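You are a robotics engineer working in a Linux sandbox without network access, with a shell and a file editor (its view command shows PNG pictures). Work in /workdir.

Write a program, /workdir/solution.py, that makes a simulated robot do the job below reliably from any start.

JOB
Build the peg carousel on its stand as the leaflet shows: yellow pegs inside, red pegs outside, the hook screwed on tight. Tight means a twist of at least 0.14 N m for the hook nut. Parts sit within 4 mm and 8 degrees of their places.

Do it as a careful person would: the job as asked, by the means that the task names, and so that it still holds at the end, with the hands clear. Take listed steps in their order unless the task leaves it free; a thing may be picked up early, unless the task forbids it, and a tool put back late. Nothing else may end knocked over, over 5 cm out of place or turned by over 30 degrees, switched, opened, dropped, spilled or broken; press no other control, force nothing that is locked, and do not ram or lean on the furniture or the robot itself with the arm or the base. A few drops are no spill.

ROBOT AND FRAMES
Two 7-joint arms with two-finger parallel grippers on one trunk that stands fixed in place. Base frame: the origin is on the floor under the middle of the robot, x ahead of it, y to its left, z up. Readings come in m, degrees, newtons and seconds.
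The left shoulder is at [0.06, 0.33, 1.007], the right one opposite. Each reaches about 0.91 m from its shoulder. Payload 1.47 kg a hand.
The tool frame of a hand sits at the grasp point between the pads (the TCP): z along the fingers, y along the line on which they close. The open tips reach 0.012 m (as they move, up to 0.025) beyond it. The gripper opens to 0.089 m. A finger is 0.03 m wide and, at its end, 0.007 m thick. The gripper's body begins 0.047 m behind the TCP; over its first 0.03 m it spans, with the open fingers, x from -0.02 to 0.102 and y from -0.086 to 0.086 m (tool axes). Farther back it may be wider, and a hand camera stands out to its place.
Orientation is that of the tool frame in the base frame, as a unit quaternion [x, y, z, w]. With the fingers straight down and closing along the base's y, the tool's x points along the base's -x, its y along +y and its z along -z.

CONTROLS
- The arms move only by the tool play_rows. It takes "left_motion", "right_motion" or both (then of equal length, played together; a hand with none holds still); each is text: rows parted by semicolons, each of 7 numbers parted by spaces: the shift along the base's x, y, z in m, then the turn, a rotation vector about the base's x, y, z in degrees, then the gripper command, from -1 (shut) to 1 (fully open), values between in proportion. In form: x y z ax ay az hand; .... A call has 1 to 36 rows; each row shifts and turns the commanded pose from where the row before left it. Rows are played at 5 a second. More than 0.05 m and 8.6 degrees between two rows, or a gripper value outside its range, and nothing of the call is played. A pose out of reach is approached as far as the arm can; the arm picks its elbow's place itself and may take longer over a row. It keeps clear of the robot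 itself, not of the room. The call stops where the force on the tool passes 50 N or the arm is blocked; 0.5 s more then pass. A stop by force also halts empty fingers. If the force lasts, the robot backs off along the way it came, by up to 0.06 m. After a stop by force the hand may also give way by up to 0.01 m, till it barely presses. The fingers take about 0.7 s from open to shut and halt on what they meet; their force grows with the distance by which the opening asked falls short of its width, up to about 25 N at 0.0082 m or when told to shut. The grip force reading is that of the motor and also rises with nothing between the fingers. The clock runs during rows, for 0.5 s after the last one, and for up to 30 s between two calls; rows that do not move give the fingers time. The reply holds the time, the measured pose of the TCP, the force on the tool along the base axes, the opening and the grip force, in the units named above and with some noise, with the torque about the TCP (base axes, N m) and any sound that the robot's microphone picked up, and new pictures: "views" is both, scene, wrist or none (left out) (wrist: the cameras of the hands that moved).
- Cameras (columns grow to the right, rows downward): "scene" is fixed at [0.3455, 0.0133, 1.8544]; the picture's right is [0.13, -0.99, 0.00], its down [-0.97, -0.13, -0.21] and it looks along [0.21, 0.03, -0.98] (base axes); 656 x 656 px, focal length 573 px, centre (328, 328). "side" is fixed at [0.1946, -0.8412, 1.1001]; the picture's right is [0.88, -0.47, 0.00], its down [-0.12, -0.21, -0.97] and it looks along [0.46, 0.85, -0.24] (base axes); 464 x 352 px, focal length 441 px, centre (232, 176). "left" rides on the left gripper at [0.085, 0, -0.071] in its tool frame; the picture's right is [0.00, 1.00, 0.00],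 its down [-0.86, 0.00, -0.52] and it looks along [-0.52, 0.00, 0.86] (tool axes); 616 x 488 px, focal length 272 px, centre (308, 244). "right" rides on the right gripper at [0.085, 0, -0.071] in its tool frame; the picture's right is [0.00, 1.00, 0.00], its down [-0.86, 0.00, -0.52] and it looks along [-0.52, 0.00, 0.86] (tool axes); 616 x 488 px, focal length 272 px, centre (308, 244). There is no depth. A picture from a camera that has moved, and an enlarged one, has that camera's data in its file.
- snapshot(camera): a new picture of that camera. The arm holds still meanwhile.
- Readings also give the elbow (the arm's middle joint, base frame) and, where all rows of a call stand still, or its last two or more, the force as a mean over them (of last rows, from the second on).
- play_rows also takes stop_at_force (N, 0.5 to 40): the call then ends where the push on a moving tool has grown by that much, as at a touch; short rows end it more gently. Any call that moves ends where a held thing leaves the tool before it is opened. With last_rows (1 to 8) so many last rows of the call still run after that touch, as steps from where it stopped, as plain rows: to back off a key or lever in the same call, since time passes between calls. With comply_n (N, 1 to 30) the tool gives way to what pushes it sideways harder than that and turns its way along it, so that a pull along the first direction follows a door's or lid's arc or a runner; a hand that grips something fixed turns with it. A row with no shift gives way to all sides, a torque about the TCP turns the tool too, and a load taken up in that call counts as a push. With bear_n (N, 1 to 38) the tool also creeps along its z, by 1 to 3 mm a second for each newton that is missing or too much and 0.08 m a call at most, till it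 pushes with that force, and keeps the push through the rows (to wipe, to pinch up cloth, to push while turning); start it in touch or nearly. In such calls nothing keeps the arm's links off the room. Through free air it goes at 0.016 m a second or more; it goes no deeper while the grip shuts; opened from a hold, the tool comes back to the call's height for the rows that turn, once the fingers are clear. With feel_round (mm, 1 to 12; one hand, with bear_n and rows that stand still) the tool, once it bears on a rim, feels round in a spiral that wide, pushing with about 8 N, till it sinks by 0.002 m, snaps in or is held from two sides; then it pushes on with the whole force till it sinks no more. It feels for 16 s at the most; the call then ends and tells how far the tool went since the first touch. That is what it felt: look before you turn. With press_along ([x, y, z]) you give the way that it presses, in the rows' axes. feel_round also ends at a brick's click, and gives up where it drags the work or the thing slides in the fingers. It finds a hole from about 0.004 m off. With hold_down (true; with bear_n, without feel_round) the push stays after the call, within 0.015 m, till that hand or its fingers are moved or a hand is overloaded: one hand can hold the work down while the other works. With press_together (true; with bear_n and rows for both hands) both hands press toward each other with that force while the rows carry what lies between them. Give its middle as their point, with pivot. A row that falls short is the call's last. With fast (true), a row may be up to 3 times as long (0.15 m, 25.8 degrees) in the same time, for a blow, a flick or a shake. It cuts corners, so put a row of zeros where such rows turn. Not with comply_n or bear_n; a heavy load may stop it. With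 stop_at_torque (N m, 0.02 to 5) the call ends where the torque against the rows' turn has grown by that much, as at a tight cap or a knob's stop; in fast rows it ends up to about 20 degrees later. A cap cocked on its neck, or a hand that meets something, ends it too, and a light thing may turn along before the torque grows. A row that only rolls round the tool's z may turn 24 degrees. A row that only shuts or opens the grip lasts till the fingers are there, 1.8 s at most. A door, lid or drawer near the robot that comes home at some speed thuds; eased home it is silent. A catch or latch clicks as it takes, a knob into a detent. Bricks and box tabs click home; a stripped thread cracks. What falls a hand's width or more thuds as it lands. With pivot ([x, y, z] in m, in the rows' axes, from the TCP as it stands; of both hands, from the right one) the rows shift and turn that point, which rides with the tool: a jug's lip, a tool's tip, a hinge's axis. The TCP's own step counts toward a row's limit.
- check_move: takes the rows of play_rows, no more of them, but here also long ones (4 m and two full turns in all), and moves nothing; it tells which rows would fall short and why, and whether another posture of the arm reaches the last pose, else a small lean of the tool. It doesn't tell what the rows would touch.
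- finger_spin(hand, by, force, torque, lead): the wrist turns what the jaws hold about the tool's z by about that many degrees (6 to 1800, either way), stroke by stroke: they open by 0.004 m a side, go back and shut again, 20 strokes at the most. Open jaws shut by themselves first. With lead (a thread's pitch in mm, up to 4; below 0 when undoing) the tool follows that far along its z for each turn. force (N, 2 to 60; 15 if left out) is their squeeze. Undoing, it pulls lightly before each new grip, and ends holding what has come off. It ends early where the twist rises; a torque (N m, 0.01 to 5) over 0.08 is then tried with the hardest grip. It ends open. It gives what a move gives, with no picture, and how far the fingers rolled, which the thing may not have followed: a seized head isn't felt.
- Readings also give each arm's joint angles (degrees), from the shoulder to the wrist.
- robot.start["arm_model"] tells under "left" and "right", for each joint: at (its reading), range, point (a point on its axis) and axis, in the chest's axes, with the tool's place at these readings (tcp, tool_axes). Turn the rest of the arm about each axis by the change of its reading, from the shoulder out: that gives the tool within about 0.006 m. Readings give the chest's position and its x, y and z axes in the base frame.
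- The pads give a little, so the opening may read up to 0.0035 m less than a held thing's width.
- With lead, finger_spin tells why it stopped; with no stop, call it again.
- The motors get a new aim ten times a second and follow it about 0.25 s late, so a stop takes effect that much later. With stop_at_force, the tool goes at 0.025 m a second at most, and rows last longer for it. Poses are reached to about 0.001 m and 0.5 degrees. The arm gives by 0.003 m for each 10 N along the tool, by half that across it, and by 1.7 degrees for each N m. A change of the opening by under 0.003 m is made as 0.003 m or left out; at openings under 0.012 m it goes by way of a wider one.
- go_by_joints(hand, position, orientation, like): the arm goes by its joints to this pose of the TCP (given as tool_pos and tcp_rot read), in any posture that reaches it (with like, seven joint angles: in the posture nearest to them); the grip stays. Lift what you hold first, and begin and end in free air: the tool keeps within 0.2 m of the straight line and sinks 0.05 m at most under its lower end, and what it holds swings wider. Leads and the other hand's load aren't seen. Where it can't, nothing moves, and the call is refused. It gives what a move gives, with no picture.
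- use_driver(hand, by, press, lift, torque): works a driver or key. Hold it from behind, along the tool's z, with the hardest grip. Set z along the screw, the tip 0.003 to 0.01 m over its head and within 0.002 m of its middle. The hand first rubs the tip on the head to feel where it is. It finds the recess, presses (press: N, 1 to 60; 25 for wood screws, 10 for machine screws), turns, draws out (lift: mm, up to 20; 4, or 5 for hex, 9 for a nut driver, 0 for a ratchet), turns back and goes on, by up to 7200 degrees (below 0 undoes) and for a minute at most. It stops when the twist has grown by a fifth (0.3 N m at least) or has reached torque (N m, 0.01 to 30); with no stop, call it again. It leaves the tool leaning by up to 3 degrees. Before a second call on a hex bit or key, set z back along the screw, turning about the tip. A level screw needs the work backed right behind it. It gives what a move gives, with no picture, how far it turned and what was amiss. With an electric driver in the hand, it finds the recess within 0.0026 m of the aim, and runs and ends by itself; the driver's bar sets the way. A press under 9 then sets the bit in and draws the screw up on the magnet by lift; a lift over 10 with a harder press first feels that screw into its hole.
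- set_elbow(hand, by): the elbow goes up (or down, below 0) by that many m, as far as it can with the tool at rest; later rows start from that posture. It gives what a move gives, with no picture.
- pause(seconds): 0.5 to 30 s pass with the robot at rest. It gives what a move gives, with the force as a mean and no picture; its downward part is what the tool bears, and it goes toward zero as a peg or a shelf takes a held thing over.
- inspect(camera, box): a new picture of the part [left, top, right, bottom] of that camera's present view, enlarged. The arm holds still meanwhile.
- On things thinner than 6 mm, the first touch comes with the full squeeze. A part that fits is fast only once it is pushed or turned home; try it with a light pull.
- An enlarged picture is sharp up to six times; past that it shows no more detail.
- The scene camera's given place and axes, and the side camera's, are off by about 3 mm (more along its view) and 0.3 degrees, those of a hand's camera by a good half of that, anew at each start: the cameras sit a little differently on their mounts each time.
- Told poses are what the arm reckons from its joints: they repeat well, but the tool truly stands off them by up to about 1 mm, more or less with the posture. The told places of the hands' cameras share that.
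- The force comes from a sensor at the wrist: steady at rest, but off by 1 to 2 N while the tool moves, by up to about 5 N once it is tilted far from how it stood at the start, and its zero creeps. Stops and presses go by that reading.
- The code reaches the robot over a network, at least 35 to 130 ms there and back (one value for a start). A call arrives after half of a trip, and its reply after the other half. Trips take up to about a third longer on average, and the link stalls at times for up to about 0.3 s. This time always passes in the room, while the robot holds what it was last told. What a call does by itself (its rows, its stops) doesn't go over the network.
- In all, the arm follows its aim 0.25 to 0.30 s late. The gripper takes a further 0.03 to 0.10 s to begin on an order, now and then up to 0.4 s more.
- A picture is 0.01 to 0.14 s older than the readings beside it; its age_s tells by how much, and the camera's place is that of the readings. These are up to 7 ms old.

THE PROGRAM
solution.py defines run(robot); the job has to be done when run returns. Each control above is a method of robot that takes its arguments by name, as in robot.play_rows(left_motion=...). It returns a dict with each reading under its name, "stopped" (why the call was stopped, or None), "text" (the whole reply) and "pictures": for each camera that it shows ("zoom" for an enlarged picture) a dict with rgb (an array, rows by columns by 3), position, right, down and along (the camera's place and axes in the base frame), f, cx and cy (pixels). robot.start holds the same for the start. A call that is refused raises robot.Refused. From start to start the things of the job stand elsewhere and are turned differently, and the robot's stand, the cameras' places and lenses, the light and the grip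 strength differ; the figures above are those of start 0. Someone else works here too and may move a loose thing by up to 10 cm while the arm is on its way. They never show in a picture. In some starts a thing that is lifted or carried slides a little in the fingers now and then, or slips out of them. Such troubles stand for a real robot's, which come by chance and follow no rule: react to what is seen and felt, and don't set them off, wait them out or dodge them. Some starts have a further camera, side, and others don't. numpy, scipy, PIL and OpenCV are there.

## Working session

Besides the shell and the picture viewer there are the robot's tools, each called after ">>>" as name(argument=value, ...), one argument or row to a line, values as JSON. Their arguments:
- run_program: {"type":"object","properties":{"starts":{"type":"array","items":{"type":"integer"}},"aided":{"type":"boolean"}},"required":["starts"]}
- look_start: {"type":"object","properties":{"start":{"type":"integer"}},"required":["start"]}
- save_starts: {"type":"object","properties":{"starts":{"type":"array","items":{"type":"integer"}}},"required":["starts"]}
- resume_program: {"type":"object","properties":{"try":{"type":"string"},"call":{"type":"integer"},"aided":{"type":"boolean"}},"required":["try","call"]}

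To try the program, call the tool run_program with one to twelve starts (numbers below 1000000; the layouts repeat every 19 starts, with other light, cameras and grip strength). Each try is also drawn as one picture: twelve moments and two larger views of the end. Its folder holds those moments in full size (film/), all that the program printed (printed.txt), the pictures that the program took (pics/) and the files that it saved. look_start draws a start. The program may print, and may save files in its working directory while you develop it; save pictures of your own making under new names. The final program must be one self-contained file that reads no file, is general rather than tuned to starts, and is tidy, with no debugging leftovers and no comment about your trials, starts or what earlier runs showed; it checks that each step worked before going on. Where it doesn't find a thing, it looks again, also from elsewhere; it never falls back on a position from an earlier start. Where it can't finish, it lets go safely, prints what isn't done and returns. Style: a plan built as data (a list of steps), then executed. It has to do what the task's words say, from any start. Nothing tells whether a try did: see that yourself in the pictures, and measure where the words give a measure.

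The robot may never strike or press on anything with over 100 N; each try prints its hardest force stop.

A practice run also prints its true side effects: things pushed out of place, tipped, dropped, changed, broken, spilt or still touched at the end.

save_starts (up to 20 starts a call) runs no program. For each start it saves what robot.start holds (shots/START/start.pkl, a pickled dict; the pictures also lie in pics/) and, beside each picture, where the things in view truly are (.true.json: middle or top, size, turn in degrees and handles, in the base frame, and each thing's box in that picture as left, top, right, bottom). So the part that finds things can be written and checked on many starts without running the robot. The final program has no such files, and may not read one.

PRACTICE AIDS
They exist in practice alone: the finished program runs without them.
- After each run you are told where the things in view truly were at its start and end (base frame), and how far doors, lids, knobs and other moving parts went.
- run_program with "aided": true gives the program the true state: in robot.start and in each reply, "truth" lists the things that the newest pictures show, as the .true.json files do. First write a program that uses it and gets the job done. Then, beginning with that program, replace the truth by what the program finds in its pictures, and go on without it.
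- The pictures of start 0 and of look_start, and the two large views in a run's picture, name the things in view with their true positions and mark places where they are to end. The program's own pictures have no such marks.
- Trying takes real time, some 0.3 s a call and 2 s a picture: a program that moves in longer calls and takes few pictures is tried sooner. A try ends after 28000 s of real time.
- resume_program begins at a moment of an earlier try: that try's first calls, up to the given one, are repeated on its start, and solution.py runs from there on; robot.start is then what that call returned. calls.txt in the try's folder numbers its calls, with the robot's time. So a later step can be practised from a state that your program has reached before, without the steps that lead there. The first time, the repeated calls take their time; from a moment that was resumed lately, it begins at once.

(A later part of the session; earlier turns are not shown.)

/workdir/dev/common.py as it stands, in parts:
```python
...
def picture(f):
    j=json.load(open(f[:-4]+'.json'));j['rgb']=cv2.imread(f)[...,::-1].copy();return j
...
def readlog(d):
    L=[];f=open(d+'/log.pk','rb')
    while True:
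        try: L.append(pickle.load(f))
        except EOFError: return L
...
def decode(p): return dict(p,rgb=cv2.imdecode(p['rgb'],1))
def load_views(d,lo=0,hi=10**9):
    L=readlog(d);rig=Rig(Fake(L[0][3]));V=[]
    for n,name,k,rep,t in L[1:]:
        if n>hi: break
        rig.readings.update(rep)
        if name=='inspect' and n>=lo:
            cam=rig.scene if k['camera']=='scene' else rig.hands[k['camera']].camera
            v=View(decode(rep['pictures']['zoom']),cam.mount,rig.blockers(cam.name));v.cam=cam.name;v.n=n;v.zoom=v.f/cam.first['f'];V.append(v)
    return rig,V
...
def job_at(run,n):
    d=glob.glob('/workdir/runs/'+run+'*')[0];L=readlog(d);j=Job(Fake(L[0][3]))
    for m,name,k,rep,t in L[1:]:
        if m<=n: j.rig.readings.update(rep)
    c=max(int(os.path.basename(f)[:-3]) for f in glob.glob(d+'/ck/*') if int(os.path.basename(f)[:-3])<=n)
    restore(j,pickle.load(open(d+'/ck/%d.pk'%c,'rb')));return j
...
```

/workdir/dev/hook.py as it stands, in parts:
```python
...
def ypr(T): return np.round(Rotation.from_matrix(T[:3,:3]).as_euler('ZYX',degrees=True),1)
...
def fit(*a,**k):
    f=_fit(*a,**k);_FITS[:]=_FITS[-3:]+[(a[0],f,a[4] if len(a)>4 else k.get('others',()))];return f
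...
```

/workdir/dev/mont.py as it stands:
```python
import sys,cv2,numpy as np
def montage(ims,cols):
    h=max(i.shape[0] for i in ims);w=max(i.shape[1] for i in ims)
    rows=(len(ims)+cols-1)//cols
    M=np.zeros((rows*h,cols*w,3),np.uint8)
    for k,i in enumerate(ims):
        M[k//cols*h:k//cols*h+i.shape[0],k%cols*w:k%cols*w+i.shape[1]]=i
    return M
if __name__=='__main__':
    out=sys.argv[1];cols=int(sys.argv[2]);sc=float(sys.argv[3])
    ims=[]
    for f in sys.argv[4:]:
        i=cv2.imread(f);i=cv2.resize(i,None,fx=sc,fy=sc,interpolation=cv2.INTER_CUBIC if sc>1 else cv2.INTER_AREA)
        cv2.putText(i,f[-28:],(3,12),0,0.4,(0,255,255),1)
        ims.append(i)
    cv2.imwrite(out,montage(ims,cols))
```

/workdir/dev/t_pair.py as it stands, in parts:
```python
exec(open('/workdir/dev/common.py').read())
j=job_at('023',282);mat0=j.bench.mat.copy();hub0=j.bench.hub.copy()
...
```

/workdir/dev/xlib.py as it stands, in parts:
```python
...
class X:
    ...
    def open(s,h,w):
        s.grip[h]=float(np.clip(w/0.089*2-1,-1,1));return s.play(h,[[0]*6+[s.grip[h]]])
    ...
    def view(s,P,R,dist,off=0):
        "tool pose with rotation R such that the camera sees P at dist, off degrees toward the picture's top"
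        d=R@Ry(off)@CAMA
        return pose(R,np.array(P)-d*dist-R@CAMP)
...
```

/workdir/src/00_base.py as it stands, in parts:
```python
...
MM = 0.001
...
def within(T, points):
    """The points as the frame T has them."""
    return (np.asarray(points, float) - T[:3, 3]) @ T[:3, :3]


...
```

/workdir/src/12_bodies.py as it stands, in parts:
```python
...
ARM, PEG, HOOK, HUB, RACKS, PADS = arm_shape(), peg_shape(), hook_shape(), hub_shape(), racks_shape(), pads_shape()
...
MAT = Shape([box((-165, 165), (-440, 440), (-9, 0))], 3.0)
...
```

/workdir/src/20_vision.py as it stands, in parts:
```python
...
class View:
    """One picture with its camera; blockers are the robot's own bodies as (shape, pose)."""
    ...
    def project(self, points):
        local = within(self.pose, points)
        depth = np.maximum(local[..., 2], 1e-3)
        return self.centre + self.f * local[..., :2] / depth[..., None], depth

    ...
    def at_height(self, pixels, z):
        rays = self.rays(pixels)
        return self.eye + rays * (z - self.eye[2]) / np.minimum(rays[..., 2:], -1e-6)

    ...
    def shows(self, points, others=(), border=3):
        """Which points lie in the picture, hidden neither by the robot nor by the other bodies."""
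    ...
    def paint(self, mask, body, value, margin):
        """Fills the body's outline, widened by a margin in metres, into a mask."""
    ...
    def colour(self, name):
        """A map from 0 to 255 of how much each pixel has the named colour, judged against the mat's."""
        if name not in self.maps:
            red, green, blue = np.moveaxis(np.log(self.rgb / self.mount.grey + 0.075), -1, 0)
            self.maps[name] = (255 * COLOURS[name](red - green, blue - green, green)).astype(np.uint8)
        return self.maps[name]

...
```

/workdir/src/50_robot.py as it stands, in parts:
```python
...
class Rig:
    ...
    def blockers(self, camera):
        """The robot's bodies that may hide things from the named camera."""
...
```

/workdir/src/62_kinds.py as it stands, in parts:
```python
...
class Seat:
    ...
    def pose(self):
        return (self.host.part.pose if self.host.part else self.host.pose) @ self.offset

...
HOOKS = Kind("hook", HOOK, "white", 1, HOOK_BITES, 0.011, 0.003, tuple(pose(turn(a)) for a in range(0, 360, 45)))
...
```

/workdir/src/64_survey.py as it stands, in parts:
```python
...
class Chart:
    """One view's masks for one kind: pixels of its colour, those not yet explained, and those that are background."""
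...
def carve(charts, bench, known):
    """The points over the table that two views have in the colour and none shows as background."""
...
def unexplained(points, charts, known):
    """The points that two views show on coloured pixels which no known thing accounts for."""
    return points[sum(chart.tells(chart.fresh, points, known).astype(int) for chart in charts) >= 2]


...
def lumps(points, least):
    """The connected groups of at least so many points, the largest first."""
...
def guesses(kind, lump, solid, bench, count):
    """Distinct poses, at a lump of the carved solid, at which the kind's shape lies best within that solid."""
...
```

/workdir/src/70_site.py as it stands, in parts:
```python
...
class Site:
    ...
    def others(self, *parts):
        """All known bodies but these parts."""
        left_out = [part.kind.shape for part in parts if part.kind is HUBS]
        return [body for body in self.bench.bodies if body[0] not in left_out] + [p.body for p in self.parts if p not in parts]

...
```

>>> run_program(
  starts=[8,9,10,11,12,13,15,18],
)

```text
start 8: the program ran to its end; ended at 74 s after 59 calls; force stops 0; side effects: none; picture: runs/035_start8/film.png
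truly, at the start (base frame, m): carousel arm middle [0.574, 0.352, 0.778], turned -28.0 degrees; hanging peg middle [0.467, -0.304, 0.779], turned -83.0 degrees; hanging peg middle [0.668, -0.33, 0.779], turned 95.0 degrees; carousel arm middle [0.723, 0.325, 0.756], turned 162.0 degrees; hanging peg middle [0.473, -0.175, 0.779], turned 167.0 degrees; hanging peg middle [0.712, -0.243, 0.779], turned -100.0 degrees; carousel arm middle [0.496, 0.328, 0.756], turned -90.0 degrees; hanging peg middle [0.676, -0.417, 0.779], turned 165.0 degrees; hanging peg middle [0.611, -0.184, 0.779], turned -33.0 degrees; carousel arm middle [0.625, 0.258, 0.768], turned 0.0 degrees; hanging peg middle [0.465, -0.228, 0.779], turned 30.0 degrees; hanging peg middle [0.503, -0.422, 0.779], turned 28.0 degrees; carousel arm middle [0.507, 0.22, 0.756], turned -173.0 degrees; hanging peg middle [0.709, -0.053, 0.779], turned 50.0 degrees; hanging peg middle [0.71, -0.306, 0.779], turned 37.0 degrees; carousel arm middle [0.605, 0.127, 0.756], turned -114.0 degrees
truly, at the end (base frame, m): carousel arm middle [0.574, 0.352, 0.778], turned -28.0 degrees; hanging peg middle [0.467, -0.304, 0.779], turned -83.0 degrees; hanging peg middle [0.668, -0.33, 0.779], turned 95.0 degrees; carousel arm middle [0.723, 0.325, 0.756], turned 162.0 degrees; hanging peg middle [0.473, -0.175, 0.779], turned 167.0 degrees; hanging peg middle [0.712, -0.243, 0.779], turned -100.0 degrees; carousel arm middle [0.496, 0.328, 0.756], turned -90.0 degrees; hanging peg middle [0.676, -0.417, 0.779], turned 165.0 degrees; hanging peg middle [0.611, -0.184, 0.779], turned -33.0 degrees; carousel arm middle [0.625, 0.258, 0.768], turned 0.0 degrees; hanging peg middle [0.465, -0.228, 0.779], turned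 30.0 degrees; hanging peg middle [0.503, -0.422, 0.779], turned 28.0 degrees; carousel arm middle [0.507, 0.22, 0.756], turned -173.0 degrees; hanging peg middle [0.709, -0.053, 0.779], turned 50.0 degrees; hanging peg middle [0.71, -0.306, 0.779], turned 37.0 degrees; carousel arm middle [0.605, 0.127, 0.756], turned -114.0 degrees
The carousel is built.
real 161 s, cpu 30 s, calls 60

start 9: the program ran to its end; ended at 556 s after 343 calls; force stops 0; side effects: none; picture: runs/035_start9/film.png
truly, at the start (base frame, m): carousel arm middle [0.597, 0.335, 0.77], turned 135.0 degrees; hanging peg middle [0.741, -0.277, 0.779], turned 14.0 degrees; hanging peg middle [0.733, -0.229, 0.779], turned -30.0 degrees; carousel arm middle [0.731, 0.346, 0.754], turned -1.0 degrees; hanging peg middle [0.666, -0.126, 0.779], turned -102.0 degrees; hanging peg middle [0.678, -0.44, 0.779], turned -94.0 degrees; carousel arm middle [0.499, 0.282, 0.756], turned 120.0 degrees; hanging peg middle [0.488, -0.36, 0.779], turned 47.0 degrees; hanging peg middle [0.614, -0.132, 0.779], turned 42.0 degrees; carousel arm middle [0.625, 0.258, 0.768], turned 0.0 degrees; hanging peg middle [0.479, -0.247, 0.779], turned 134.0 degrees; hanging peg middle [0.449, -0.301, 0.779], turned 31.0 degrees; carousel arm middle [0.625, 0.214, 0.768], turned 0.0 degrees; hanging peg middle [0.702, -0.17, 0.779], turned 35.0 degrees; hanging peg middle [0.681, -0.36, 0.779], turned 76.0 degrees; carousel arm middle [0.557, 0.142, 0.756], turned 133.0 degrees
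truly, at the end (base frame, m): carousel arm middle [0.597, 0.335, 0.77], turned 135.0 degrees; hanging peg middle [0.741, -0.277, 0.779], turned 14.0 degrees; hanging peg middle [0.733, -0.229, 0.779], turned -30.0 degrees; carousel arm middle [0.731, 0.346, 0.754], turned -1.0 degrees; hanging peg middle [0.666, -0.126, 0.779], turned -102.0 degrees; hanging peg middle [0.678, -0.44, 0.779], turned -94.0 degrees; carousel arm middle [0.499, 0.282, 0.756], turned 120.0 degrees; hanging peg middle [0.488, -0.36, 0.779], turned 47.0 degrees; hanging peg middle [0.614, -0.132, 0.779], turned 42.0 degrees; carousel arm middle [0.625, 0.258, 0.768], turned 0.0 degrees; hanging peg middle [0.479, -0.247, 0.779], turned 134.0 degrees; hanging peg middle [0.449, -0.301, 0.779], turned 31.0 degrees; carousel arm middle [0.625, 0.214, 0.768], turned 0.0 degrees; hanging peg middle [0.702, -0.17, 0.779], turned 35.0 degrees; hanging peg middle [0.681, -0.36, 0.779], turned 76.0 degrees; carousel arm middle [0.557, 0.142, 0.756], turned 133.0 degrees
Setback: not all the parts are in sight.
Setback: not all the parts are in sight.
The carousel is built.
real 737 s, cpu 234 s, calls 344

start 10: the program ran to its end; ended at 71 s after 58 calls; force stops 0; side effects: none; picture: runs/035_start10/film.png
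truly, at the start (base frame, m): carousel arm middle [0.608, 0.424, 0.752], turned 110.0 degrees; hanging peg middle [0.564, -0.354, 0.779], turned 88.0 degrees; hanging peg middle [0.57, -0.455, 0.77], turned -91.0 degrees; carousel arm middle [0.633, 0.295, 0.78], turned 172.0 degrees; hanging peg middle [0.659, 0.123, 0.779], turned 166.0 degrees; hanging peg middle [0.479, -0.295, 0.779], turned -79.0 degrees; carousel arm middle [0.5, 0.231, 0.756], turned 40.0 degrees; hanging peg middle [0.682, -0.43, 0.779], turned -162.0 degrees; hanging peg middle [0.517, 0.003, 0.779], turned 126.0 degrees; carousel arm middle [0.625, 0.258, 0.768], turned 0.0 degrees; hanging peg middle [0.454, -0.362, 0.779], turned 3.0 degrees; hanging peg middle [0.536, -0.403, 0.779], turned -140.0 degrees; carousel arm middle [0.625, 0.214, 0.768], turned 0.0 degrees; hanging peg middle [0.493, -0.161, 0.779], turned -3.0 degrees; hanging peg middle [0.729, -0.282, 0.779], turned -148.0 degrees; carousel arm middle [0.555, 0.108, 0.756], turned 97.0 degrees
truly, at the end (base frame, m): carousel arm middle [0.608, 0.424, 0.752], turned 110.0 degrees; hanging peg middle [0.564, -0.354, 0.779], turned 88.0 degrees; hanging peg middle [0.57, -0.455, 0.77], turned -91.0 degrees; carousel arm middle [0.633, 0.295, 0.78], turned 172.0 degrees; hanging peg middle [0.659, 0.123, 0.779], turned 166.0 degrees; hanging peg middle [0.479, -0.295, 0.779], turned -79.0 degrees; carousel arm middle [0.5, 0.231, 0.756], turned 40.0 degrees; hanging peg middle [0.682, -0.43, 0.779], turned -162.0 degrees; hanging peg middle [0.517, 0.003, 0.779], turned 126.0 degrees; carousel arm middle [0.625, 0.258, 0.768], turned 0.0 degrees; hanging peg middle [0.454, -0.362, 0.779], turned 3.0 degrees; hanging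 peg middle [0.536, -0.403, 0.779], turned -140.0 degrees; carousel arm middle [0.625, 0.214, 0.768], turned 0.0 degrees; hanging peg middle [0.493, -0.161, 0.779], turned -3.0 degrees; hanging peg middle [0.729, -0.282, 0.779], turned -148.0 degrees; carousel arm middle [0.555, 0.108, 0.756], turned 97.0 degrees
The carousel is built.
real 159 s, cpu 31 s, calls 59

start 11: the program ran to its end; ended at 67 s after 59 calls; force stops 0; side effects: none; picture: runs/035_start11/film.png
truly, at the start (base frame, m): carousel arm middle [0.575, 0.44, 0.768], turned 0.0 degrees; hanging peg middle [0.419, -0.18, 0.779], turned 6.0 degrees; hanging peg middle [0.525, -0.354, 0.779], turned -43.0 degrees; carousel arm middle [0.475, 0.419, 0.756], turned -103.0 degrees; hanging peg middle [0.419, 0.138, 0.779], turned -9.0 degrees; hanging peg middle [0.464, -0.345, 0.779], turned 7.0 degrees; carousel arm middle [0.676, 0.314, 0.756], turned 85.0 degrees; hanging peg middle [0.673, -0.3, 0.779], turned 47.0 degrees; hanging peg middle [0.691, -0.125, 0.779], turned 156.0 degrees; carousel arm middle [0.575, 0.308, 0.768], turned 0.0 degrees; hanging peg middle [0.388, -0.24, 0.77], turned -78.0 degrees; hanging peg middle [0.593, -0.339, 0.779], turned 14.0 degrees; carousel arm middle [0.575, 0.264, 0.768], turned 0.0 degrees; hanging peg middle [0.558, -0.028, 0.779], turned -70.0 degrees; hanging peg middle [0.501, -0.259, 0.779], turned -180.0 degrees; carousel arm middle [0.585, 0.179, 0.756], turned -59.0 degrees
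truly, at the end (base frame, m): carousel arm middle [0.575, 0.44, 0.768], turned 0.0 degrees; hanging peg middle [0.419, -0.18, 0.779], turned 6.0 degrees; hanging peg middle [0.525, -0.354, 0.779], turned -43.0 degrees; carousel arm middle [0.475, 0.419, 0.756], turned -103.0 degrees; hanging peg middle [0.419, 0.138, 0.779], turned -9.0 degrees; hanging peg middle [0.464, -0.345, 0.779], turned 7.0 degrees; carousel arm middle [0.676, 0.314, 0.756], turned 85.0 degrees; hanging peg middle [0.673, -0.3, 0.779], turned 47.0 degrees; hanging peg middle [0.691, -0.125, 0.779], turned 156.0 degrees; carousel arm middle [0.575, 0.308, 0.768], turned 0.0 degrees; hanging peg middle [0.388, -0.24, 0.77], turned -78.0 degrees; hanging peg middle [0.593, -0.339, 0.779], turned 14.0 degrees; carousel arm middle [0.575, 0.264, 0.768], turned 0.0 degrees; hanging peg middle [0.558, -0.028, 0.779], turned -70.0 degrees; hanging peg middle [0.501, -0.259, 0.779], turned -180.0 degrees; carousel arm middle [0.585, 0.179, 0.756], turned -59.0 degrees
The carousel is built.
real 166 s, cpu 33 s, calls 60

start 12: the program ran to its end; ended at 66 s after 58 calls; force stops 0; side effects: none; picture: runs/035_start12/film.png
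truly, at the start (base frame, m): carousel arm middle [0.629, 0.482, 0.752], turned 75.0 degrees; hanging peg middle [0.617, -0.343, 0.779], turned 97.0 degrees; hanging peg middle [0.47, -0.376, 0.779], turned 145.0 degrees; carousel arm middle [0.575, 0.396, 0.768], turned 0.0 degrees; hanging peg middle [0.413, 0.01, 0.779], turned -27.0 degrees; hanging peg middle [0.528, -0.381, 0.779], turned -96.0 degrees; carousel arm middle [0.575, 0.352, 0.768], turned 0.0 degrees; hanging peg middle [0.663, -0.267, 0.779], turned -30.0 degrees; hanging peg middle [0.563, -0.07, 0.779], turned 144.0 degrees; carousel arm middle [0.665, 0.283, 0.756], turned -91.0 degrees; hanging peg middle [0.42, -0.338, 0.779], turned 71.0 degrees; hanging peg middle [0.492, -0.332, 0.779], turned -164.0 degrees; carousel arm middle [0.453, 0.369, 0.756], turned 58.0 degrees; hanging peg middle [0.553, -0.035, 0.779], turned -17.0 degrees; hanging peg middle [0.438, -0.193, 0.779], turned 94.0 degrees; carousel arm middle [0.517, 0.179, 0.756], turned 151.0 degrees
truly, at the end (base frame, m): carousel arm middle [0.629, 0.482, 0.752], turned 75.0 degrees; hanging peg middle [0.617, -0.343, 0.779], turned 97.0 degrees; hanging peg middle [0.47, -0.376, 0.779], turned 145.0 degrees; carousel arm middle [0.575, 0.396, 0.768], turned 0.0 degrees; hanging peg middle [0.413, 0.01, 0.779], turned -27.0 degrees; hanging peg middle [0.528, -0.381, 0.779], turned -96.0 degrees; carousel arm middle [0.575, 0.352, 0.768], turned 0.0 degrees; hanging peg middle [0.663, -0.267, 0.779], turned -30.0 degrees; hanging peg middle [0.563, -0.07, 0.779], turned 144.0 degrees; carousel arm middle [0.665, 0.283, 0.756], turned -91.0 degrees; hanging peg middle [0.42, -0.338, 0.779], turned 71.0 degrees;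 hanging peg middle [0.492, -0.332, 0.779], turned -164.0 degrees; carousel arm middle [0.453, 0.369, 0.756], turned 58.0 degrees; hanging peg middle [0.553, -0.035, 0.779], turned -17.0 degrees; hanging peg middle [0.438, -0.193, 0.779], turned 94.0 degrees; carousel arm middle [0.517, 0.179, 0.756], turned 151.0 degrees
The carousel is built.
real 165 s, cpu 32 s, calls 59

start 13: the program ran to its end; ended at 125 s after 72 calls; force stops 0; side effects: none; picture: runs/035_start13/film.png
truly, at the start (base frame, m): carousel arm middle [0.722, 0.384, 0.752], turned 31.0 degrees; hanging peg middle [0.507, -0.449, 0.779], turned 58.0 degrees; hanging peg middle [0.547, -0.441, 0.779], turned -164.0 degrees; carousel arm middle [0.675, 0.296, 0.768], turned 0.0 degrees; hanging peg middle [0.755, -0.066, 0.779], turned -84.0 degrees; hanging peg middle [0.762, -0.415, 0.779], turned 93.0 degrees; carousel arm middle [0.675, 0.252, 0.768], turned 0.0 degrees; hanging peg middle [0.741, -0.352, 0.779], turned -157.0 degrees; hanging peg middle [0.544, -0.029, 0.779], turned -38.0 degrees; carousel arm middle [0.79, 0.219, 0.756], turned 76.0 degrees; hanging peg middle [0.608, -0.495, 0.779], turned -139.0 degrees; hanging peg middle [0.52, -0.28, 0.779], turned -53.0 degrees; carousel arm middle [0.639, 0.152, 0.771], turned -140.0 degrees; hanging peg middle [0.714, -0.265, 0.779], turned -59.0 degrees; hanging peg middle [0.665, -0.433, 0.779], turned -119.0 degrees; carousel arm middle [0.618, 0.067, 0.756], turned 152.0 degrees
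truly, at the end (base frame, m): carousel arm middle [0.722, 0.384, 0.752], turned 31.0 degrees; hanging peg middle [0.507, -0.449, 0.779], turned 58.0 degrees; hanging peg middle [0.547, -0.441, 0.779], turned -164.0 degrees; carousel arm middle [0.675, 0.296, 0.768], turned 0.0 degrees; hanging peg middle [0.755, -0.066, 0.779], turned -84.0 degrees; hanging peg middle [0.762, -0.415, 0.779], turned 93.0 degrees; carousel arm middle [0.675, 0.252, 0.768], turned 0.0 degrees; hanging peg middle [0.741, -0.352, 0.779], turned -157.0 degrees; hanging peg middle [0.544, -0.029, 0.779], turned -38.0 degrees; carousel arm middle [0.79, 0.219, 0.756], turned 76.0 degrees; hanging peg middle [0.608, -0.495, 0.779], turned -139.0 degrees; hanging peg middle [0.52, -0.28, 0.779], turned -53.0 degrees; carousel arm middle [0.639, 0.152, 0.771], turned -140.0 degrees; hanging peg middle [0.714, -0.265, 0.779], turned -59.0 degrees; hanging peg middle [0.665, -0.433, 0.779], turned -119.0 degrees; carousel arm middle [0.618, 0.067, 0.756], turned 152.0 degrees
The carousel is built.
real 218 s, cpu 46 s, calls 73

start 15: the program ran to its end; ended at 142 s after 94 calls; force stops 0; side effects: none; picture: runs/035_start15/film.png
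truly, at the start (base frame, m): carousel arm middle [0.62, 0.377, 0.752], turned 25.0 degrees; hanging peg middle [0.441, -0.384, 0.779], turned 0.0 degrees; hanging peg middle [0.409, -0.419, 0.779], turned 23.0 degrees; carousel arm middle [0.449, 0.226, 0.756], turned -135.0 degrees; hanging peg middle [0.458, -0.066, 0.779], turned 61.0 degrees; hanging peg middle [0.619, -0.343, 0.779], turned -95.0 degrees; carousel arm middle [0.669, 0.244, 0.756], turned -151.0 degrees; hanging peg middle [0.598, -0.464, 0.779], turned 105.0 degrees; hanging peg middle [0.677, -0.243, 0.779], turned 12.0 degrees; carousel arm middle [0.475, 0.363, 0.752], turned 105.0 degrees; hanging peg middle [0.417, -0.31, 0.779], turned -137.0 degrees; hanging peg middle [0.505, -0.436, 0.779], turned -31.0 degrees; carousel arm middle [0.575, 0.164, 0.768], turned 0.0 degrees; hanging peg middle [0.646, -0.077, 0.779], turned 179.0 degrees; hanging peg middle [0.632, -0.303, 0.779], turned -24.0 degrees; carousel arm middle [0.504, 0.046, 0.756], turned -112.0 degrees
truly, at the end (base frame, m): carousel arm middle [0.62, 0.377, 0.752], turned 25.0 degrees; hanging peg middle [0.441, -0.384, 0.779], turned 0.0 degrees; hanging peg middle [0.409, -0.419, 0.779], turned 23.0 degrees; carousel arm middle [0.449, 0.226, 0.756], turned -135.0 degrees; hanging peg middle [0.458, -0.066, 0.779], turned 61.0 degrees; hanging peg middle [0.619, -0.343, 0.779], turned -95.0 degrees; carousel arm middle [0.669, 0.244, 0.756], turned -151.0 degrees; hanging peg middle [0.598, -0.464, 0.779], turned 105.0 degrees; hanging peg middle [0.677, -0.243, 0.779], turned 12.0 degrees; carousel arm middle [0.475, 0.363, 0.752], turned 105.0 degrees; hanging peg middle [0.417, -0.31, 0.779], turned -137.0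 degrees; hanging peg middle [0.505, -0.436, 0.779], turned -31.0 degrees; carousel arm middle [0.575, 0.164, 0.768], turned 0.0 degrees; hanging peg middle [0.646, -0.077, 0.779], turned 179.0 degrees; hanging peg middle [0.632, -0.303, 0.779], turned -24.0 degrees; carousel arm middle [0.504, 0.046, 0.756], turned -112.0 degrees
The carousel is built.
real 244 s, cpu 55 s, calls 95

start 18: the program ran to its end; ended at 69 s after 58 calls; force stops 0; side effects: none; picture: runs/035_start18/film.png
truly, at the start (base frame, m): carousel arm middle [0.563, 0.375, 0.771], turned 178.0 degrees; hanging peg middle [0.428, -0.35, 0.779], turned -104.0 degrees; hanging peg middle [0.632, -0.41, 0.779], turned -41.0 degrees; carousel arm middle [0.451, 0.359, 0.756], turned -116.0 degrees; hanging peg middle [0.418, -0.168, 0.779], turned -157.0 degrees; hanging peg middle [0.638, -0.232, 0.779], turned -157.0 degrees; carousel arm middle [0.575, 0.302, 0.768], turned 0.0 degrees; hanging peg middle [0.679, -0.378, 0.779], turned 161.0 degrees; hanging peg middle [0.455, 0.015, 0.779], turned 154.0 degrees; carousel arm middle [0.575, 0.258, 0.768], turned 0.0 degrees; hanging peg middle [0.541, -0.429, 0.779], turned -106.0 degrees; hanging peg middle [0.435, -0.298, 0.779], turned 22.0 degrees; carousel arm middle [0.575, 0.214, 0.768], turned 0.0 degrees; hanging peg middle [0.676, -0.086, 0.779], turned 99.0 degrees; hanging peg middle [0.495, -0.221, 0.779], turned 178.0 degrees; carousel arm middle [0.575, 0.17, 0.768], turned 0.0 degrees
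truly, at the end (base frame, m): carousel arm middle [0.563, 0.375, 0.771], turned 178.0 degrees; hanging peg middle [0.428, -0.35, 0.779], turned -104.0 degrees; hanging peg middle [0.632, -0.41, 0.779], turned -41.0 degrees; carousel arm middle [0.451, 0.359, 0.756], turned -116.0 degrees; hanging peg middle [0.418, -0.168, 0.779], turned -157.0 degrees; hanging peg middle [0.638, -0.232, 0.779], turned -157.0 degrees; carousel arm middle [0.575, 0.302, 0.768], turned 0.0 degrees; hanging peg middle [0.679, -0.378, 0.779], turned 161.0 degrees; hanging peg middle [0.455, 0.015, 0.779], turned 154.0 degrees; carousel arm middle [0.575, 0.258, 0.768], turned 0.0 degrees; hanging peg middle [0.541, -0.429, 0.779], turned -106.0 degrees; hanging peg middle [0.435, -0.298, 0.779], turned 22.0 degrees; carousel arm middle [0.575, 0.214, 0.768], turned 0.0 degrees; hanging peg middle [0.676, -0.086, 0.779], turned 99.0 degrees; hanging peg middle [0.495, -0.221, 0.779], turned 178.0 degrees; carousel arm middle [0.575, 0.17, 0.768], turned 0.0 degrees
The carousel is built.
real 168 s, cpu 34 s, calls 59
```

```bash
cd /workdir && for s in 8 9 10 11 12 13 15 18; do echo -n "$s: "; grep "survey \|SETBACK" runs/035_start$s/diag.txt | sed 's/np.float64//g; s/np.int64//g' | cut -c1-170; done; grep -c . runs/035_start9/diag.txt; ls runs/035_start9/ck
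```

```text
8: [60 73] survey arm[85, 87, 93, 94, 96, 97] yellow peg[89, 91, 94, 95, 97, 98] red peg[87, 88, 93, 94, 95, 98] hook[75]
9: [128 194] SETBACK in survey : not all the parts are in sight
[238 373] SETBACK in survey : not all the parts are in sight
[344 556] survey arm[80, 85, 87, 90, 92, 93] yellow peg[84, 91, 93, 93, 93, 98] red peg[88, 89, 93, 94, 94, 95] hook[]
10: [59 70] survey arm[87, 89, 90, 93, 93, 93] yellow peg[85, 89, 95, 96, 97, 99] red peg[93, 93, 94, 95, 97, 99] hook[91]
11: [60 66] survey arm[82, 86, 86, 93, 94, 95] yellow peg[81, 89, 92, 94, 96, 98] red peg[64, 86, 88, 92, 97, 98] hook[80]
12: [59 66] survey arm[80, 81, 82, 92, 94, 95] yellow peg[89, 92, 95, 97, 97, 97] red peg[91, 94, 95, 96, 98, 98] hook[79]
13: [73 124] survey arm[76, 84, 86, 89, 94, 95] yellow peg[72, 75, 77, 77, 78, 87] red peg[77, 79, 84, 87, 91, 93] hook[68]
15: [95 141] survey arm[78, 81, 82, 86, 89, 92] yellow peg[93, 93, 96, 97, 97, 97] red peg[92, 93, 94, 95, 97, 98] hook[73]
18: [59 68] survey arm[62, 76, 77, 80, 82, 96] yellow peg[76, 84, 86, 89, 96, 96] red peg[80, 82, 83, 90, 94, 94] hook[69]
33
129.pk
18.pk
238.pk
343.pk
```

View /workdir/shots/9/pics/000_scene.png

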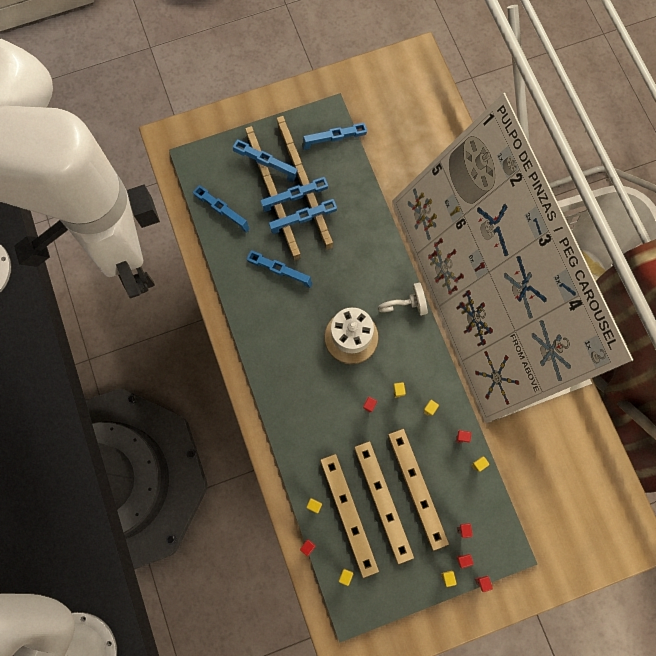

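```bash
cd /workdir && cat > dev/t10.py <<'E'
exec(open('/workdir/dev/common.py').read())
def views_for(run,ck,lo,hi):
    j=job_at(run,ck);d=glob.glob('/workdir/runs/'+run+'*')[0];L=readlog(d);V=[]
    for n,name,k,rep,t in L[1:]:
        if n>hi: break
        j.rig.readings.update(rep)
        if name=='inspect' and n>=lo:
            cam=j.rig.scene if k['camera']=='scene' else j.rig.hands[k['camera']].camera
            v=View(decode(rep['pictures']['zoom']),cam.mount,j.rig.blockers(cam.name));v.cam=cam.name;v.n=n;V.append(v)
    return j,V
def crops(V,p,names,size=150,r=.06):
    out=[]
    for v in V:
        if v.shows(p[None])[0]:
            c,d=v.project(p);h=r*v.f/d;M=np.array([[size/2/h,0,size/2-c[0]*size/2/h],[0,size/2/h,size/2-c[1]*size/2/h]])
            ims=[cv2.warpAffine(v.rgb[...,::-1],M,(size,size))]+[cv2.cvtColor(cv2.warpAffine(v.colour(n),M,(size,size)),8) for n in names]
            cv2.putText(ims[0],'%s%d'%(v.cam[0],v.n),(2,12),0,.45,(0,255,255));out.append(np.vstack(ims))
    return out
E
cat > /tmp/a.py <<'E'
exec(open('/workdir/dev/t10.py').read())
j,V=views_for('035_start9',343,19,128)
print([c.mount.grey for c in [j.rig.scene]+[h.camera for h in j.hands]])
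v=V[0];s=picture('/workdir/shots/9/pics/000_scene.png');p=View(s,j.rig.scene.mount).at_height(np.array([405.,301]),.77);print(p,within(j.bench.mat,p))
o=crops(V,p,['white','bench']);print(len(o));cv2.imwrite('dev/m1.png',np.hstack(o[:9]))
E
python /tmp/a.py
```

```text
[array([86., 89., 73.], dtype=float32), array([92., 92., 74.], dtype=float32), array([80., 79., 64.], dtype=float32)]
[0.7343 0.0157 0.77  ] [0.1248 0.0242 0.021 ]
19
```

View /workdir/dev/m1.png

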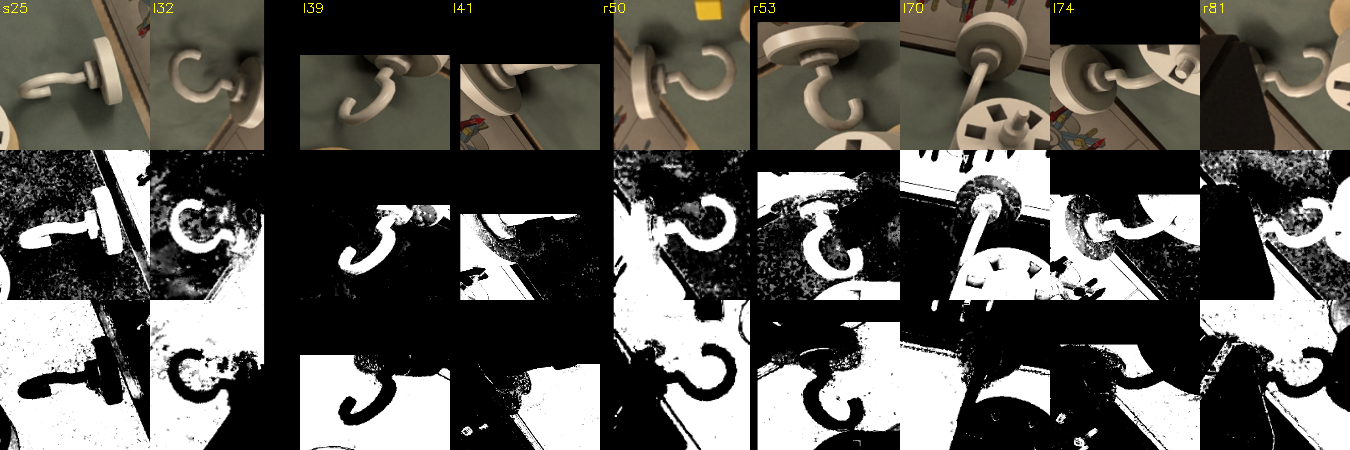

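```bash
cd /workdir && cat > /tmp/a.py <<'E'
exec(open('/workdir/dev/t10.py').read())
j,V=views_for('035_start9',343,19,int(sys.argv[1]))
known=j.others();kind=HOOKS;bench=j.bench
charts=[Chart(v,kind,bench) for v in V]
for chart, body in itertools.product(charts, known):
    if body[0] not in (RACKS, MAT): chart.view.paint(chart.fresh, body, 0, 2 * MM)
solid=carve(charts,bench,known);print(len(V),len(solid))
p=np.array([.7343,.0157,.77]);print('solid near',(np.linalg.norm(solid-p,axis=1)<.06).sum())
U=unexplained(solid,charts,known);print('unexpl',len(U),(np.linalg.norm(U-p,axis=1)<.06).sum())
for l in lumps(U,20):
    print(len(l),l.mean(0),np.ptp(l,axis=0))
    if len(l)>=100:
        G=guesses(kind,l,solid,bench,8);print('  guesses',len(G))
        for T in G:
            f=fit(kind.shape,kind.colour,T,V,known,(4,3,2,1,0,2,1,0,0));print('    ',T[:3,3],ypr(T),'%.2f'%f.score,f.expected,f.pose[:3,3],ypr(f.pose))
E
python /tmp/a.py 58;python /tmp/a.py 128
```

```text
31 1022900
solid near 22479
unexpl 44596 10484
17793 [0.7788 0.1348 0.8247] [0.1262 0.1122 0.12  ]
  guesses 8
     [0.8008 0.1048 0.866 ] [  50.96    7.26 -171.93] 0.13 834 [0.7997 0.1051 0.8672] [  51.07    6.82 -171.42]
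     [0.8004 0.1051 0.866 ] [-127.9    -6.39  171.14] 0.12 832 [0.7997 0.1048 0.8666] [-127.88   -5.71  170.62]
     [0.8003 0.1035 0.8659] [-51.87   7.48 172.  ] 0.10 872 [0.8003 0.1042 0.8663] [-52.38   7.86 171.4 ]
     [0.8008 0.1043 0.8683] [-89.75  -0.81 175.32] 0.16 837 [0.7989 0.1044 0.8698] [-89.86  -0.5  176.99]
     [0.8005 0.1044 0.8678] [-76.35   0.58 174.24] 0.13 845 [0.7995 0.1054 0.8676] [-76.95  -1.29 174.71]
     [0.7812 0.1155 0.8699] [-120.29    0.3  -179.47] 0.16 808 [0.7813 0.1156 0.8698] [-122.28    0.44 -179.41]
     [0.7822 0.114  0.8699] [-90.35   0.79 179.08] 0.18 822 [0.7823 0.1126 0.8695] [-88.95   2.43 179.2 ]
     [0.8013 0.105  0.8678] [ 105.31   -0.83 -174.04] 0.17 866 [0.7986 0.1049 0.8699] [ 103.09    0.61 -175.77]
16471 [ 0.7491 -0.0011  0.8051] [0.0922 0.1141 0.13  ]
  guesses 8
     [0.7638 0.0161 0.8027] [19.87  0.86 84.15] 0.18 1121 [0.7638 0.0163 0.8026] [20.26  3.63 83.88]
     [0.7641 0.0164 0.8019] [-122.69   88.33  -51.74] 0.22 1126 [0.7647 0.0157 0.8013] [-70.73  87.     1.49]
     [0.7598 0.0193 0.8027] [25.83 -7.8  87.49] 0.20 1147 [0.7594 0.0195 0.8025] [ 26.73 -11.45  87.01]
     [0.7609 0.0185 0.8019] [160.34 -83.85 -47.22] 0.21 1076 [0.7611 0.019  0.801 ] [138.03 -84.59 -25.  ]
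     [0.7625 0.0207 0.7972] [  8.96 -58.44 106.75] 0.19 1171 [0.7625 0.0207 0.7971] [ 11.34 -54.07 105.28]
     [0.7627 0.0191 0.7953] [21.43 -1.23 83.31] 0.19 1193 [0.7621 0.0187 0.7953] [22.12 -1.79 82.9 ]
     [0.7655 0.0201 0.8003] [-42.89 -69.1  152.47] 0.18 1152 [0.765  0.02   0.7997] [-35.77 -67.75 145.58]
     [0.7618 0.0213 0.7818] [ 31.02 -18.46  72.1 ] 0.18 1269 [0.7618 0.0217 0.7821] [ 30.58 -15.76  72.94]
5309 [ 0.4098 -0.3113  0.7994] [0.0127 0.342  0.13  ]
  guesses 8
     [ 0.3912 -0.3037  0.8353] [14.76 71.8   7.74] 0.07 645 [ 0.3915 -0.3044  0.8358] [14.15 71.21  5.94]
     [ 0.3908 -0.293   0.838 ] [-27.59  73.68 -20.45] 0.06 661 [ 0.3914 -0.2927  0.8378] [-26.83  72.67 -19.37]
     [ 0.3923 -0.3116  0.8363] [59.33 66.49 43.48] 0.07 676 [ 0.3918 -0.3114  0.8356] [63.16 64.69 47.27]
     [ 0.3854 -0.2982  0.8467] [-174.87  -85.11   -6.36] 0.05 617 [ 0.3851 -0.2993  0.8462] [176.2  -84.17   3.22]
     [ 0.3863 -0.3056  0.8464] [-119.94  -81.41  -53.56] 0.05 617 [ 0.3859 -0.306   0.8461] [-121.73  -80.96  -51.45]
     [ 0.3877 -0.2964  0.8344] [168.73 -70.2    7.29] 0.06 635 [ 0.3882 -0.2974  0.8347] [164.25 -70.42  12.51]
     [ 0.3902 -0.2752  0.8361] [-147.24  -59.03  -50.32] 0.08 680 [ 0.3897 -0.2761  0.8363] [-141.23  -56.62  -55.31]
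     [ 0.3894 -0.2924  0.8254] [-172.34  -60.21  -11.94] 0.10 630 [ 0.3895 -0.293   0.8245] [-173.68  -59.43  -10.23]
876 [0.431  0.4077 0.7445] [0.194  0.2868 0.02  ]
  guesses 8
     [0.3874 0.4743 0.7654] [96.49 41.59 78.44] 0.10 486 [0.3866 0.479  0.7604] [92.26 40.11 76.1 ]
     [0.3875 0.474  0.7654] [-97.67 -64.1  -67.19] 0.11 508 [0.387  0.4769 0.7613] [-102.76  -65.06  -64.33]
     [0.3875 0.4743 0.7653] [-111.51  -73.49  -53.35] 0.10 539 [0.3871 0.478  0.762 ] [-123.16  -75.03  -43.82]
     [0.3877 0.4751 0.7654] [100.21  51.99  83.34] 0.09 461 [0.3875 0.4777 0.7609] [94.55 56.79 78.15]
     [0.3875 0.4756 0.7647] [73.69 72.79 57.53] 0.13 534 [0.3877 0.4766 0.7642] [68.14 72.42 53.97]
     [0.3877 0.4757 0.7649] [-138.44  -77.62  -27.38] 0.09 550 [0.3866 0.4783 0.7612] [-155.35  -78.13  -11.71]
     [0.3874 0.4749 0.7652] [-84.84 -43.59 -77.27] 0.12 498 [0.3862 0.4795 0.7598] [-87.98 -42.04 -75.36]
     [0.3875 0.4746 0.7654] [100.81  31.18  79.93] 0.09 522 [0.3868 0.4783 0.7615] [96.41 32.16 77.6 ]
481 [ 0.5949 -0.5064  0.7986] [0.068  0.0261 0.13  ]
  guesses 0
301 [ 0.7502 -0.2267  0.7601] [0.0279 0.0301 0.028 ]
  guesses 0
260 [0.6477 0.4937 0.7505] [0.08   0.0201 0.03  ]
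  guesses 0
259 [ 0.4711 -0.495   0.7697] [0.0398 0.052  0.064 ]
  guesses 0
257 [0.758  0.4963 0.7475] [0.1839 0.0207 0.032 ]
  guesses 0
230 [0.7154 0.0739 0.8536] [0.0199 0.0181 0.044 ]
  guesses 0
178 [0.6438 0.4501 0.8195] [0.0439 0.0401 0.066 ]
  guesses 0
175 [ 0.6806 -0.4072  0.7612] [0.0181 0.0299 0.032 ]
  guesses 0
163 [0.7268 0.1016 0.8452] [0.0239 0.022  0.058 ]
  guesses 0
149 [ 0.6439 -0.37    0.8284] [0.0221 0.028  0.054 ]
  guesses 0
130 [ 0.7563 -0.5174  0.7431] [0.158  0.0007 0.006 ]
  guesses 0
118 [0.7605 0.0563 0.8079] [0.0199 0.0241 0.078 ]
  guesses 5
     [0.7766 0.0815 0.8083] [-117.73  -66.03 -159.93] 0.21 1066 [0.7763 0.0816 0.8071] [-121.75  -65.84 -155.42]
     [0.7779 0.0773 0.8083] [ 30.37  66.02 138.24] 0.21 1052 [0.7778 0.0774 0.8082] [ 25.7   63.17 134.47]
     [0.7779 0.0775 0.8085] [-128.3   -69.74 -158.15] 0.18 1102 [0.778  0.0773 0.8082] [-119.58  -71.14 -166.37]
     [0.7691 0.0738 0.8456] [-137.83  -78.56 -151.16] 0.15 799 [0.7686 0.0744 0.8457] [-124.38  -79.78 -163.7 ]
     [0.7705 0.0722 0.8434] [ 38.42  76.37 147.46] 0.14 827 [0.7694 0.0731 0.8445] [ 29.21  74.36 138.63]
86 [ 0.5971 -0.2525  0.7644] [0.0041 0.032  0.026 ]
79 [0.4037 0.173  0.7422] [0.0023 0.07   0.004 ]
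72 [ 0.6878 -0.0053  0.8622] [0.0101 0.016  0.008 ]
69 [0.7359 0.0729 0.8417] [0.0099 0.018  0.046 ]
49 [0.9333 0.3207 0.8627] [0.0042 0.046  0.012 ]
46 [ 0.5627 -0.2428  0.7705] [0.0021 0.018  0.04  ]
43 [ 0.658  -0.1263  0.8477] [0.0219 0.0241 0.042 ]
42 [0.6844 0.442  0.8322] [0.022  0.0101 0.016 ]
41 [0.6643 0.2225 0.7603] [0.01  0.014 0.016]
33 [ 0.7074 -0.0505  0.837 ] [0.024 0.024 0.038]
30 [0.9329 0.395  0.8632] [0.0041 0.028  0.014 ]
29 [ 0.4503 -0.2977  0.8302] [0.016 0.02  0.028]
28 [0.6628 0.1526 0.7553] [0.01  0.01  0.012]
25 [ 0.4085 -0.1292  0.7482] [0.012 0.026 0.022]
25 [0.4472 0.3101 0.8257] [0.0021 0.038  0.01  ]
23 [ 0.6369 -0.3498  0.819 ] [0.008 0.008 0.022]
23 [ 0.6319 -0.3464  0.8553] [0.008 0.01  0.012]
22 [ 0.6775 -0.3855  0.7572] [0.0101 0.012  0.016 ]
20 [0.7375 0.1887 0.8017] [0.012  0.0101 0.02  ]
81 902340
solid near 18302
unexpl 40744 8888
14321 [ 0.7503 -0.0024  0.8048] [0.09   0.1241 0.13  ]
  guesses 1
     [ 0.7848 -0.0412  0.8187] [  99.5   -52.74 -157.91] 0.18 3584 [ 0.7849 -0.0411  0.8189] [  98.97  -52.65 -156.87]
12015 [ 0.7908 -0.1502  0.8156] [0.078  0.1021 0.118 ]
  guesses 8
     [ 0.7827 -0.1071  0.8212] [ 67.23 -20.4   50.09] 0.12 2860 [ 0.7823 -0.1071  0.8218] [ 67.28 -20.81  50.69]
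     [ 0.7856 -0.0942  0.8279] [-139.5    42.24  -70.46] 0.11 2914 [ 0.7855 -0.0946  0.8275] [-139.48   41.85  -70.71]
     [ 0.7793 -0.121   0.8146] [89.17  0.44 44.04] 0.11 2888 [ 0.7801 -0.1212  0.8148] [92.51 -2.58 43.83]
     [ 0.7796 -0.1201  0.8153] [-92.05  -0.33 -45.12] 0.12 2911 [ 0.7806 -0.1197  0.8151] [-91.19   0.68 -44.25]
     [ 0.7858 -0.0991  0.8256] [-102.1    61.3   -38.62] 0.10 2827 [ 0.7865 -0.0985  0.8256] [-108.14   58.56  -42.86]
     [ 0.782  -0.1109  0.8192] [-109.91   19.    -48.84] 0.11 2858 [ 0.7815 -0.1104  0.8196] [-108.18   21.39  -48.  ]
     [ 0.7812 -0.1042  0.82  ] [ 64.21 -10.29  49.22] 0.11 2866 [ 0.7804 -0.1046  0.8202] [ 66.93 -12.84  49.03]
     [ 0.7801 -0.1105  0.8172] [ 78.07 -10.6   46.19] 0.11 2876 [ 0.7804 -0.1104  0.8172] [ 78.52 -11.03  46.66]
7326 [0.7968 0.1364 0.8153] [0.0562 0.098  0.118 ]
  guesses 3
     [0.7734 0.1103 0.8   ] [71.53 25.34 27.37] 0.16 3258 [0.7734 0.1104 0.7999] [72.27 24.13 26.84]
     [0.7742 0.1016 0.8021] [-103.57  -40.54  -25.64] 0.15 3221 [0.7747 0.1015 0.8023] [-102.62  -39.82  -24.98]
     [0.7722 0.1133 0.797 ] [86.04 16.92 39.55] 0.15 3277 [0.7735 0.1133 0.7967] [88.07 15.51 38.69]
1128 [0.4196 0.4115 0.7456] [0.158  0.2867 0.02  ]
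  guesses 8
     [0.4146 0.5067 0.771 ] [ 117.09   82.33 -134.8 ] 0.09 662 [0.4145 0.5064 0.7698] [ 119.14   84.52 -132.98]
     [0.4137 0.5066 0.7716] [-159.91  -82.51 -128.21] 0.10 663 [0.4125 0.5073 0.7688] [ 175.35  -80.69 -101.69]
     [0.4144 0.5049 0.7728] [-42.35 -64.55 113.95] 0.10 599 [0.4139 0.5049 0.7709] [-36.21 -66.42 108.41]
     [0.4137 0.505  0.7725] [-118.81  -81.31 -171.83] 0.08 672 [0.4132 0.5048 0.7713] [-112.75  -83.71 -176.89]
     [0.4141 0.5055 0.7707] [ 32.    79.11 142.83] 0.13 746 [0.4124 0.508  0.7666] [ 22.34  79.1  132.65]
     [0.4135 0.5063 0.7702] [  5.63  75.36 115.62] 0.13 736 [0.4121 0.5089 0.7661] [  0.22  74.29 109.89]
     [0.3884 0.4849 0.7717] [109.01  42.02 102.02] 0.07 650 [0.3891 0.4819 0.7732] [108.22  41.68 100.56]
     [0.389  0.4855 0.7717] [122.91  69.75 114.29] 0.08 714 [0.3891 0.4833 0.7722] [126.38  71.67 117.35]
786 [ 0.6272 -0.5105  0.7767] [0.386 0.028 0.13 ]
  guesses 0
751 [0.7599 0.1239 0.8117] [0.0237 0.0701 0.094 ]
  guesses 0
511 [ 0.4137 -0.361   0.848 ] [0.006 0.07  0.066]
  guesses 8
     [ 0.3977 -0.3591  0.847 ] [ 79.76 -84.19  22.23] 0.06 751 [ 0.3992 -0.3577  0.8473] [ 83.51 -83.29  16.49]
     [ 0.3993 -0.3582  0.8467] [ 18.49 -55.2   74.75] 0.06 680 [ 0.3989 -0.358   0.8464] [ 23.24 -57.59  70.24]
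     [ 0.4    -0.3585  0.8468] [-43.8   84.78  36.44] 0.10 728 [ 0.401  -0.3594  0.8449] [-43.73  82.51  38.88]
     [ 0.3914 -0.3903  0.8444] [116.95  -3.01  65.98] 0.11 736 [ 0.3902 -0.3899  0.8442] [117.23  -3.42  66.54]
     [ 0.3973 -0.3627  0.8405] [ 61.81 -72.12  39.95] 0.08 732 [ 0.3993 -0.3614  0.8419] [ 57.18 -71.35  42.42]
     [ 0.3917 -0.3683  0.8449] [-77.32 -32.08 -71.42] 0.08 956 [ 0.3915 -0.3683  0.8457] [-77.58 -34.78 -72.86]
     [ 0.3889 -0.37    0.845 ] [-94.98  -9.25 -66.77] 0.08 841 [ 0.3893 -0.3688  0.8456] [-96.24  -7.08 -66.87]
     [ 0.3921 -0.3747  0.8453] [118.03  13.07  71.21] 0.09 924 [ 0.391  -0.3735  0.8467] [116.46  14.3   72.89]
493 [0.9087 0.226  0.8045] [0.0602 0.0458 0.06  ]
  guesses 0
386 [ 0.4095 -0.4764  0.7506] [0.0124 0.09   0.032 ]
  guesses 0
281 [ 0.4697 -0.4968  0.7675] [0.0638 0.0522 0.064 ]
  guesses 0
253 [ 0.4039 -0.3032  0.7427] [0.001 0.246 0.008]
  guesses 0
225 [ 0.6822 -0.4106  0.7597] [0.0302 0.0619 0.034 ]
  guesses 0
168 [0.7575 0.1196 0.8629] [0.0099 0.026  0.02  ]
  guesses 0
94 [ 0.5972 -0.2576  0.7641] [0.0022 0.066  0.018 ]
80 [ 0.4149 -0.2839  0.8665] [0.0021 0.052  0.018 ]
78 [0.7609 0.0568 0.8062] [0.0159 0.0221 0.072 ]
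76 [0.6424 0.4934 0.7511] [0.0339 0.0161 0.026 ]
69 [ 0.6409 -0.3686  0.8248] [0.022 0.018 0.042]
68 [ 0.7767 -0.0295  0.7446] [0.0061 0.032  0.014 ]
66 [ 0.592  -0.3622  0.7697] [0.028 0.028 0.026]
65 [0.4023 0.1753 0.7426] [0.0023 0.074  0.006 ]
57 [ 0.6537 -0.2347  0.7699] [0.0022 0.056  0.008 ]
51 [0.6718 0.4927 0.7521] [0.0159 0.0201 0.03  ]
51 [0.7355 0.0734 0.8331] [0.0099 0.048  0.02  ]
49 [0.9333 0.3207 0.8627] [0.0042 0.046  0.012 ]
49 [ 0.5659 -0.3296  0.7528] [0.0041 0.046  0.006 ]
48 [0.6933 0.4916 0.7541] [0.014  0.0201 0.032 ]
45 [ 0.6977 -0.3673  0.7588] [0.0141 0.022  0.022 ]
39 [ 0.4116 -0.2515  0.8277] [0.002 0.026 0.026]
37 [0.8565 0.2347 0.8515] [0.026 0.01  0.022]
34 [ 0.6729 -0.3597  0.8182] [0.0181 0.0219 0.024 ]
32 [ 0.6238 -0.2787  0.752 ] [0.0022 0.038  0.004 ]
31 [ 0.7422 -0.2321  0.7571] [0.006 0.004 0.016]
29 [ 0.5966 -0.3078  0.7682] [0.0021 0.018  0.006 ]
29 [0.933  0.3955 0.8631] [0.0041 0.022  0.014 ]
27 [ 0.5087 -0.3571  0.7532] [0.0041 0.028  0.008 ]
27 [ 0.7087 -0.175   0.7563] [0.006 0.006 0.016]
27 [ 0.6191 -0.1367  0.7822] [0.008 0.01  0.032]
25 [ 0.5382 -0.3631  0.7712] [0.002 0.024 0.008]
24 [ 0.6243 -0.3265  0.7519] [0.0021 0.034  0.004 ]
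24 [0.744  0.1564 0.8686] [0.008 0.012 0.006]
24 [0.7157 0.101  0.8686] [0.0121 0.014  0.006 ]
22 [ 0.6433 -0.4137  0.7597] [0.006 0.008 0.012]
22 [ 0.6711 -0.3558  0.7895] [0.006 0.01  0.022]
22 [0.6119 0.4962 0.7455] [0.022  0.0101 0.014 ]
20 [ 0.6534 -0.1913  0.7699] [0.0041 0.018  0.004 ]
```

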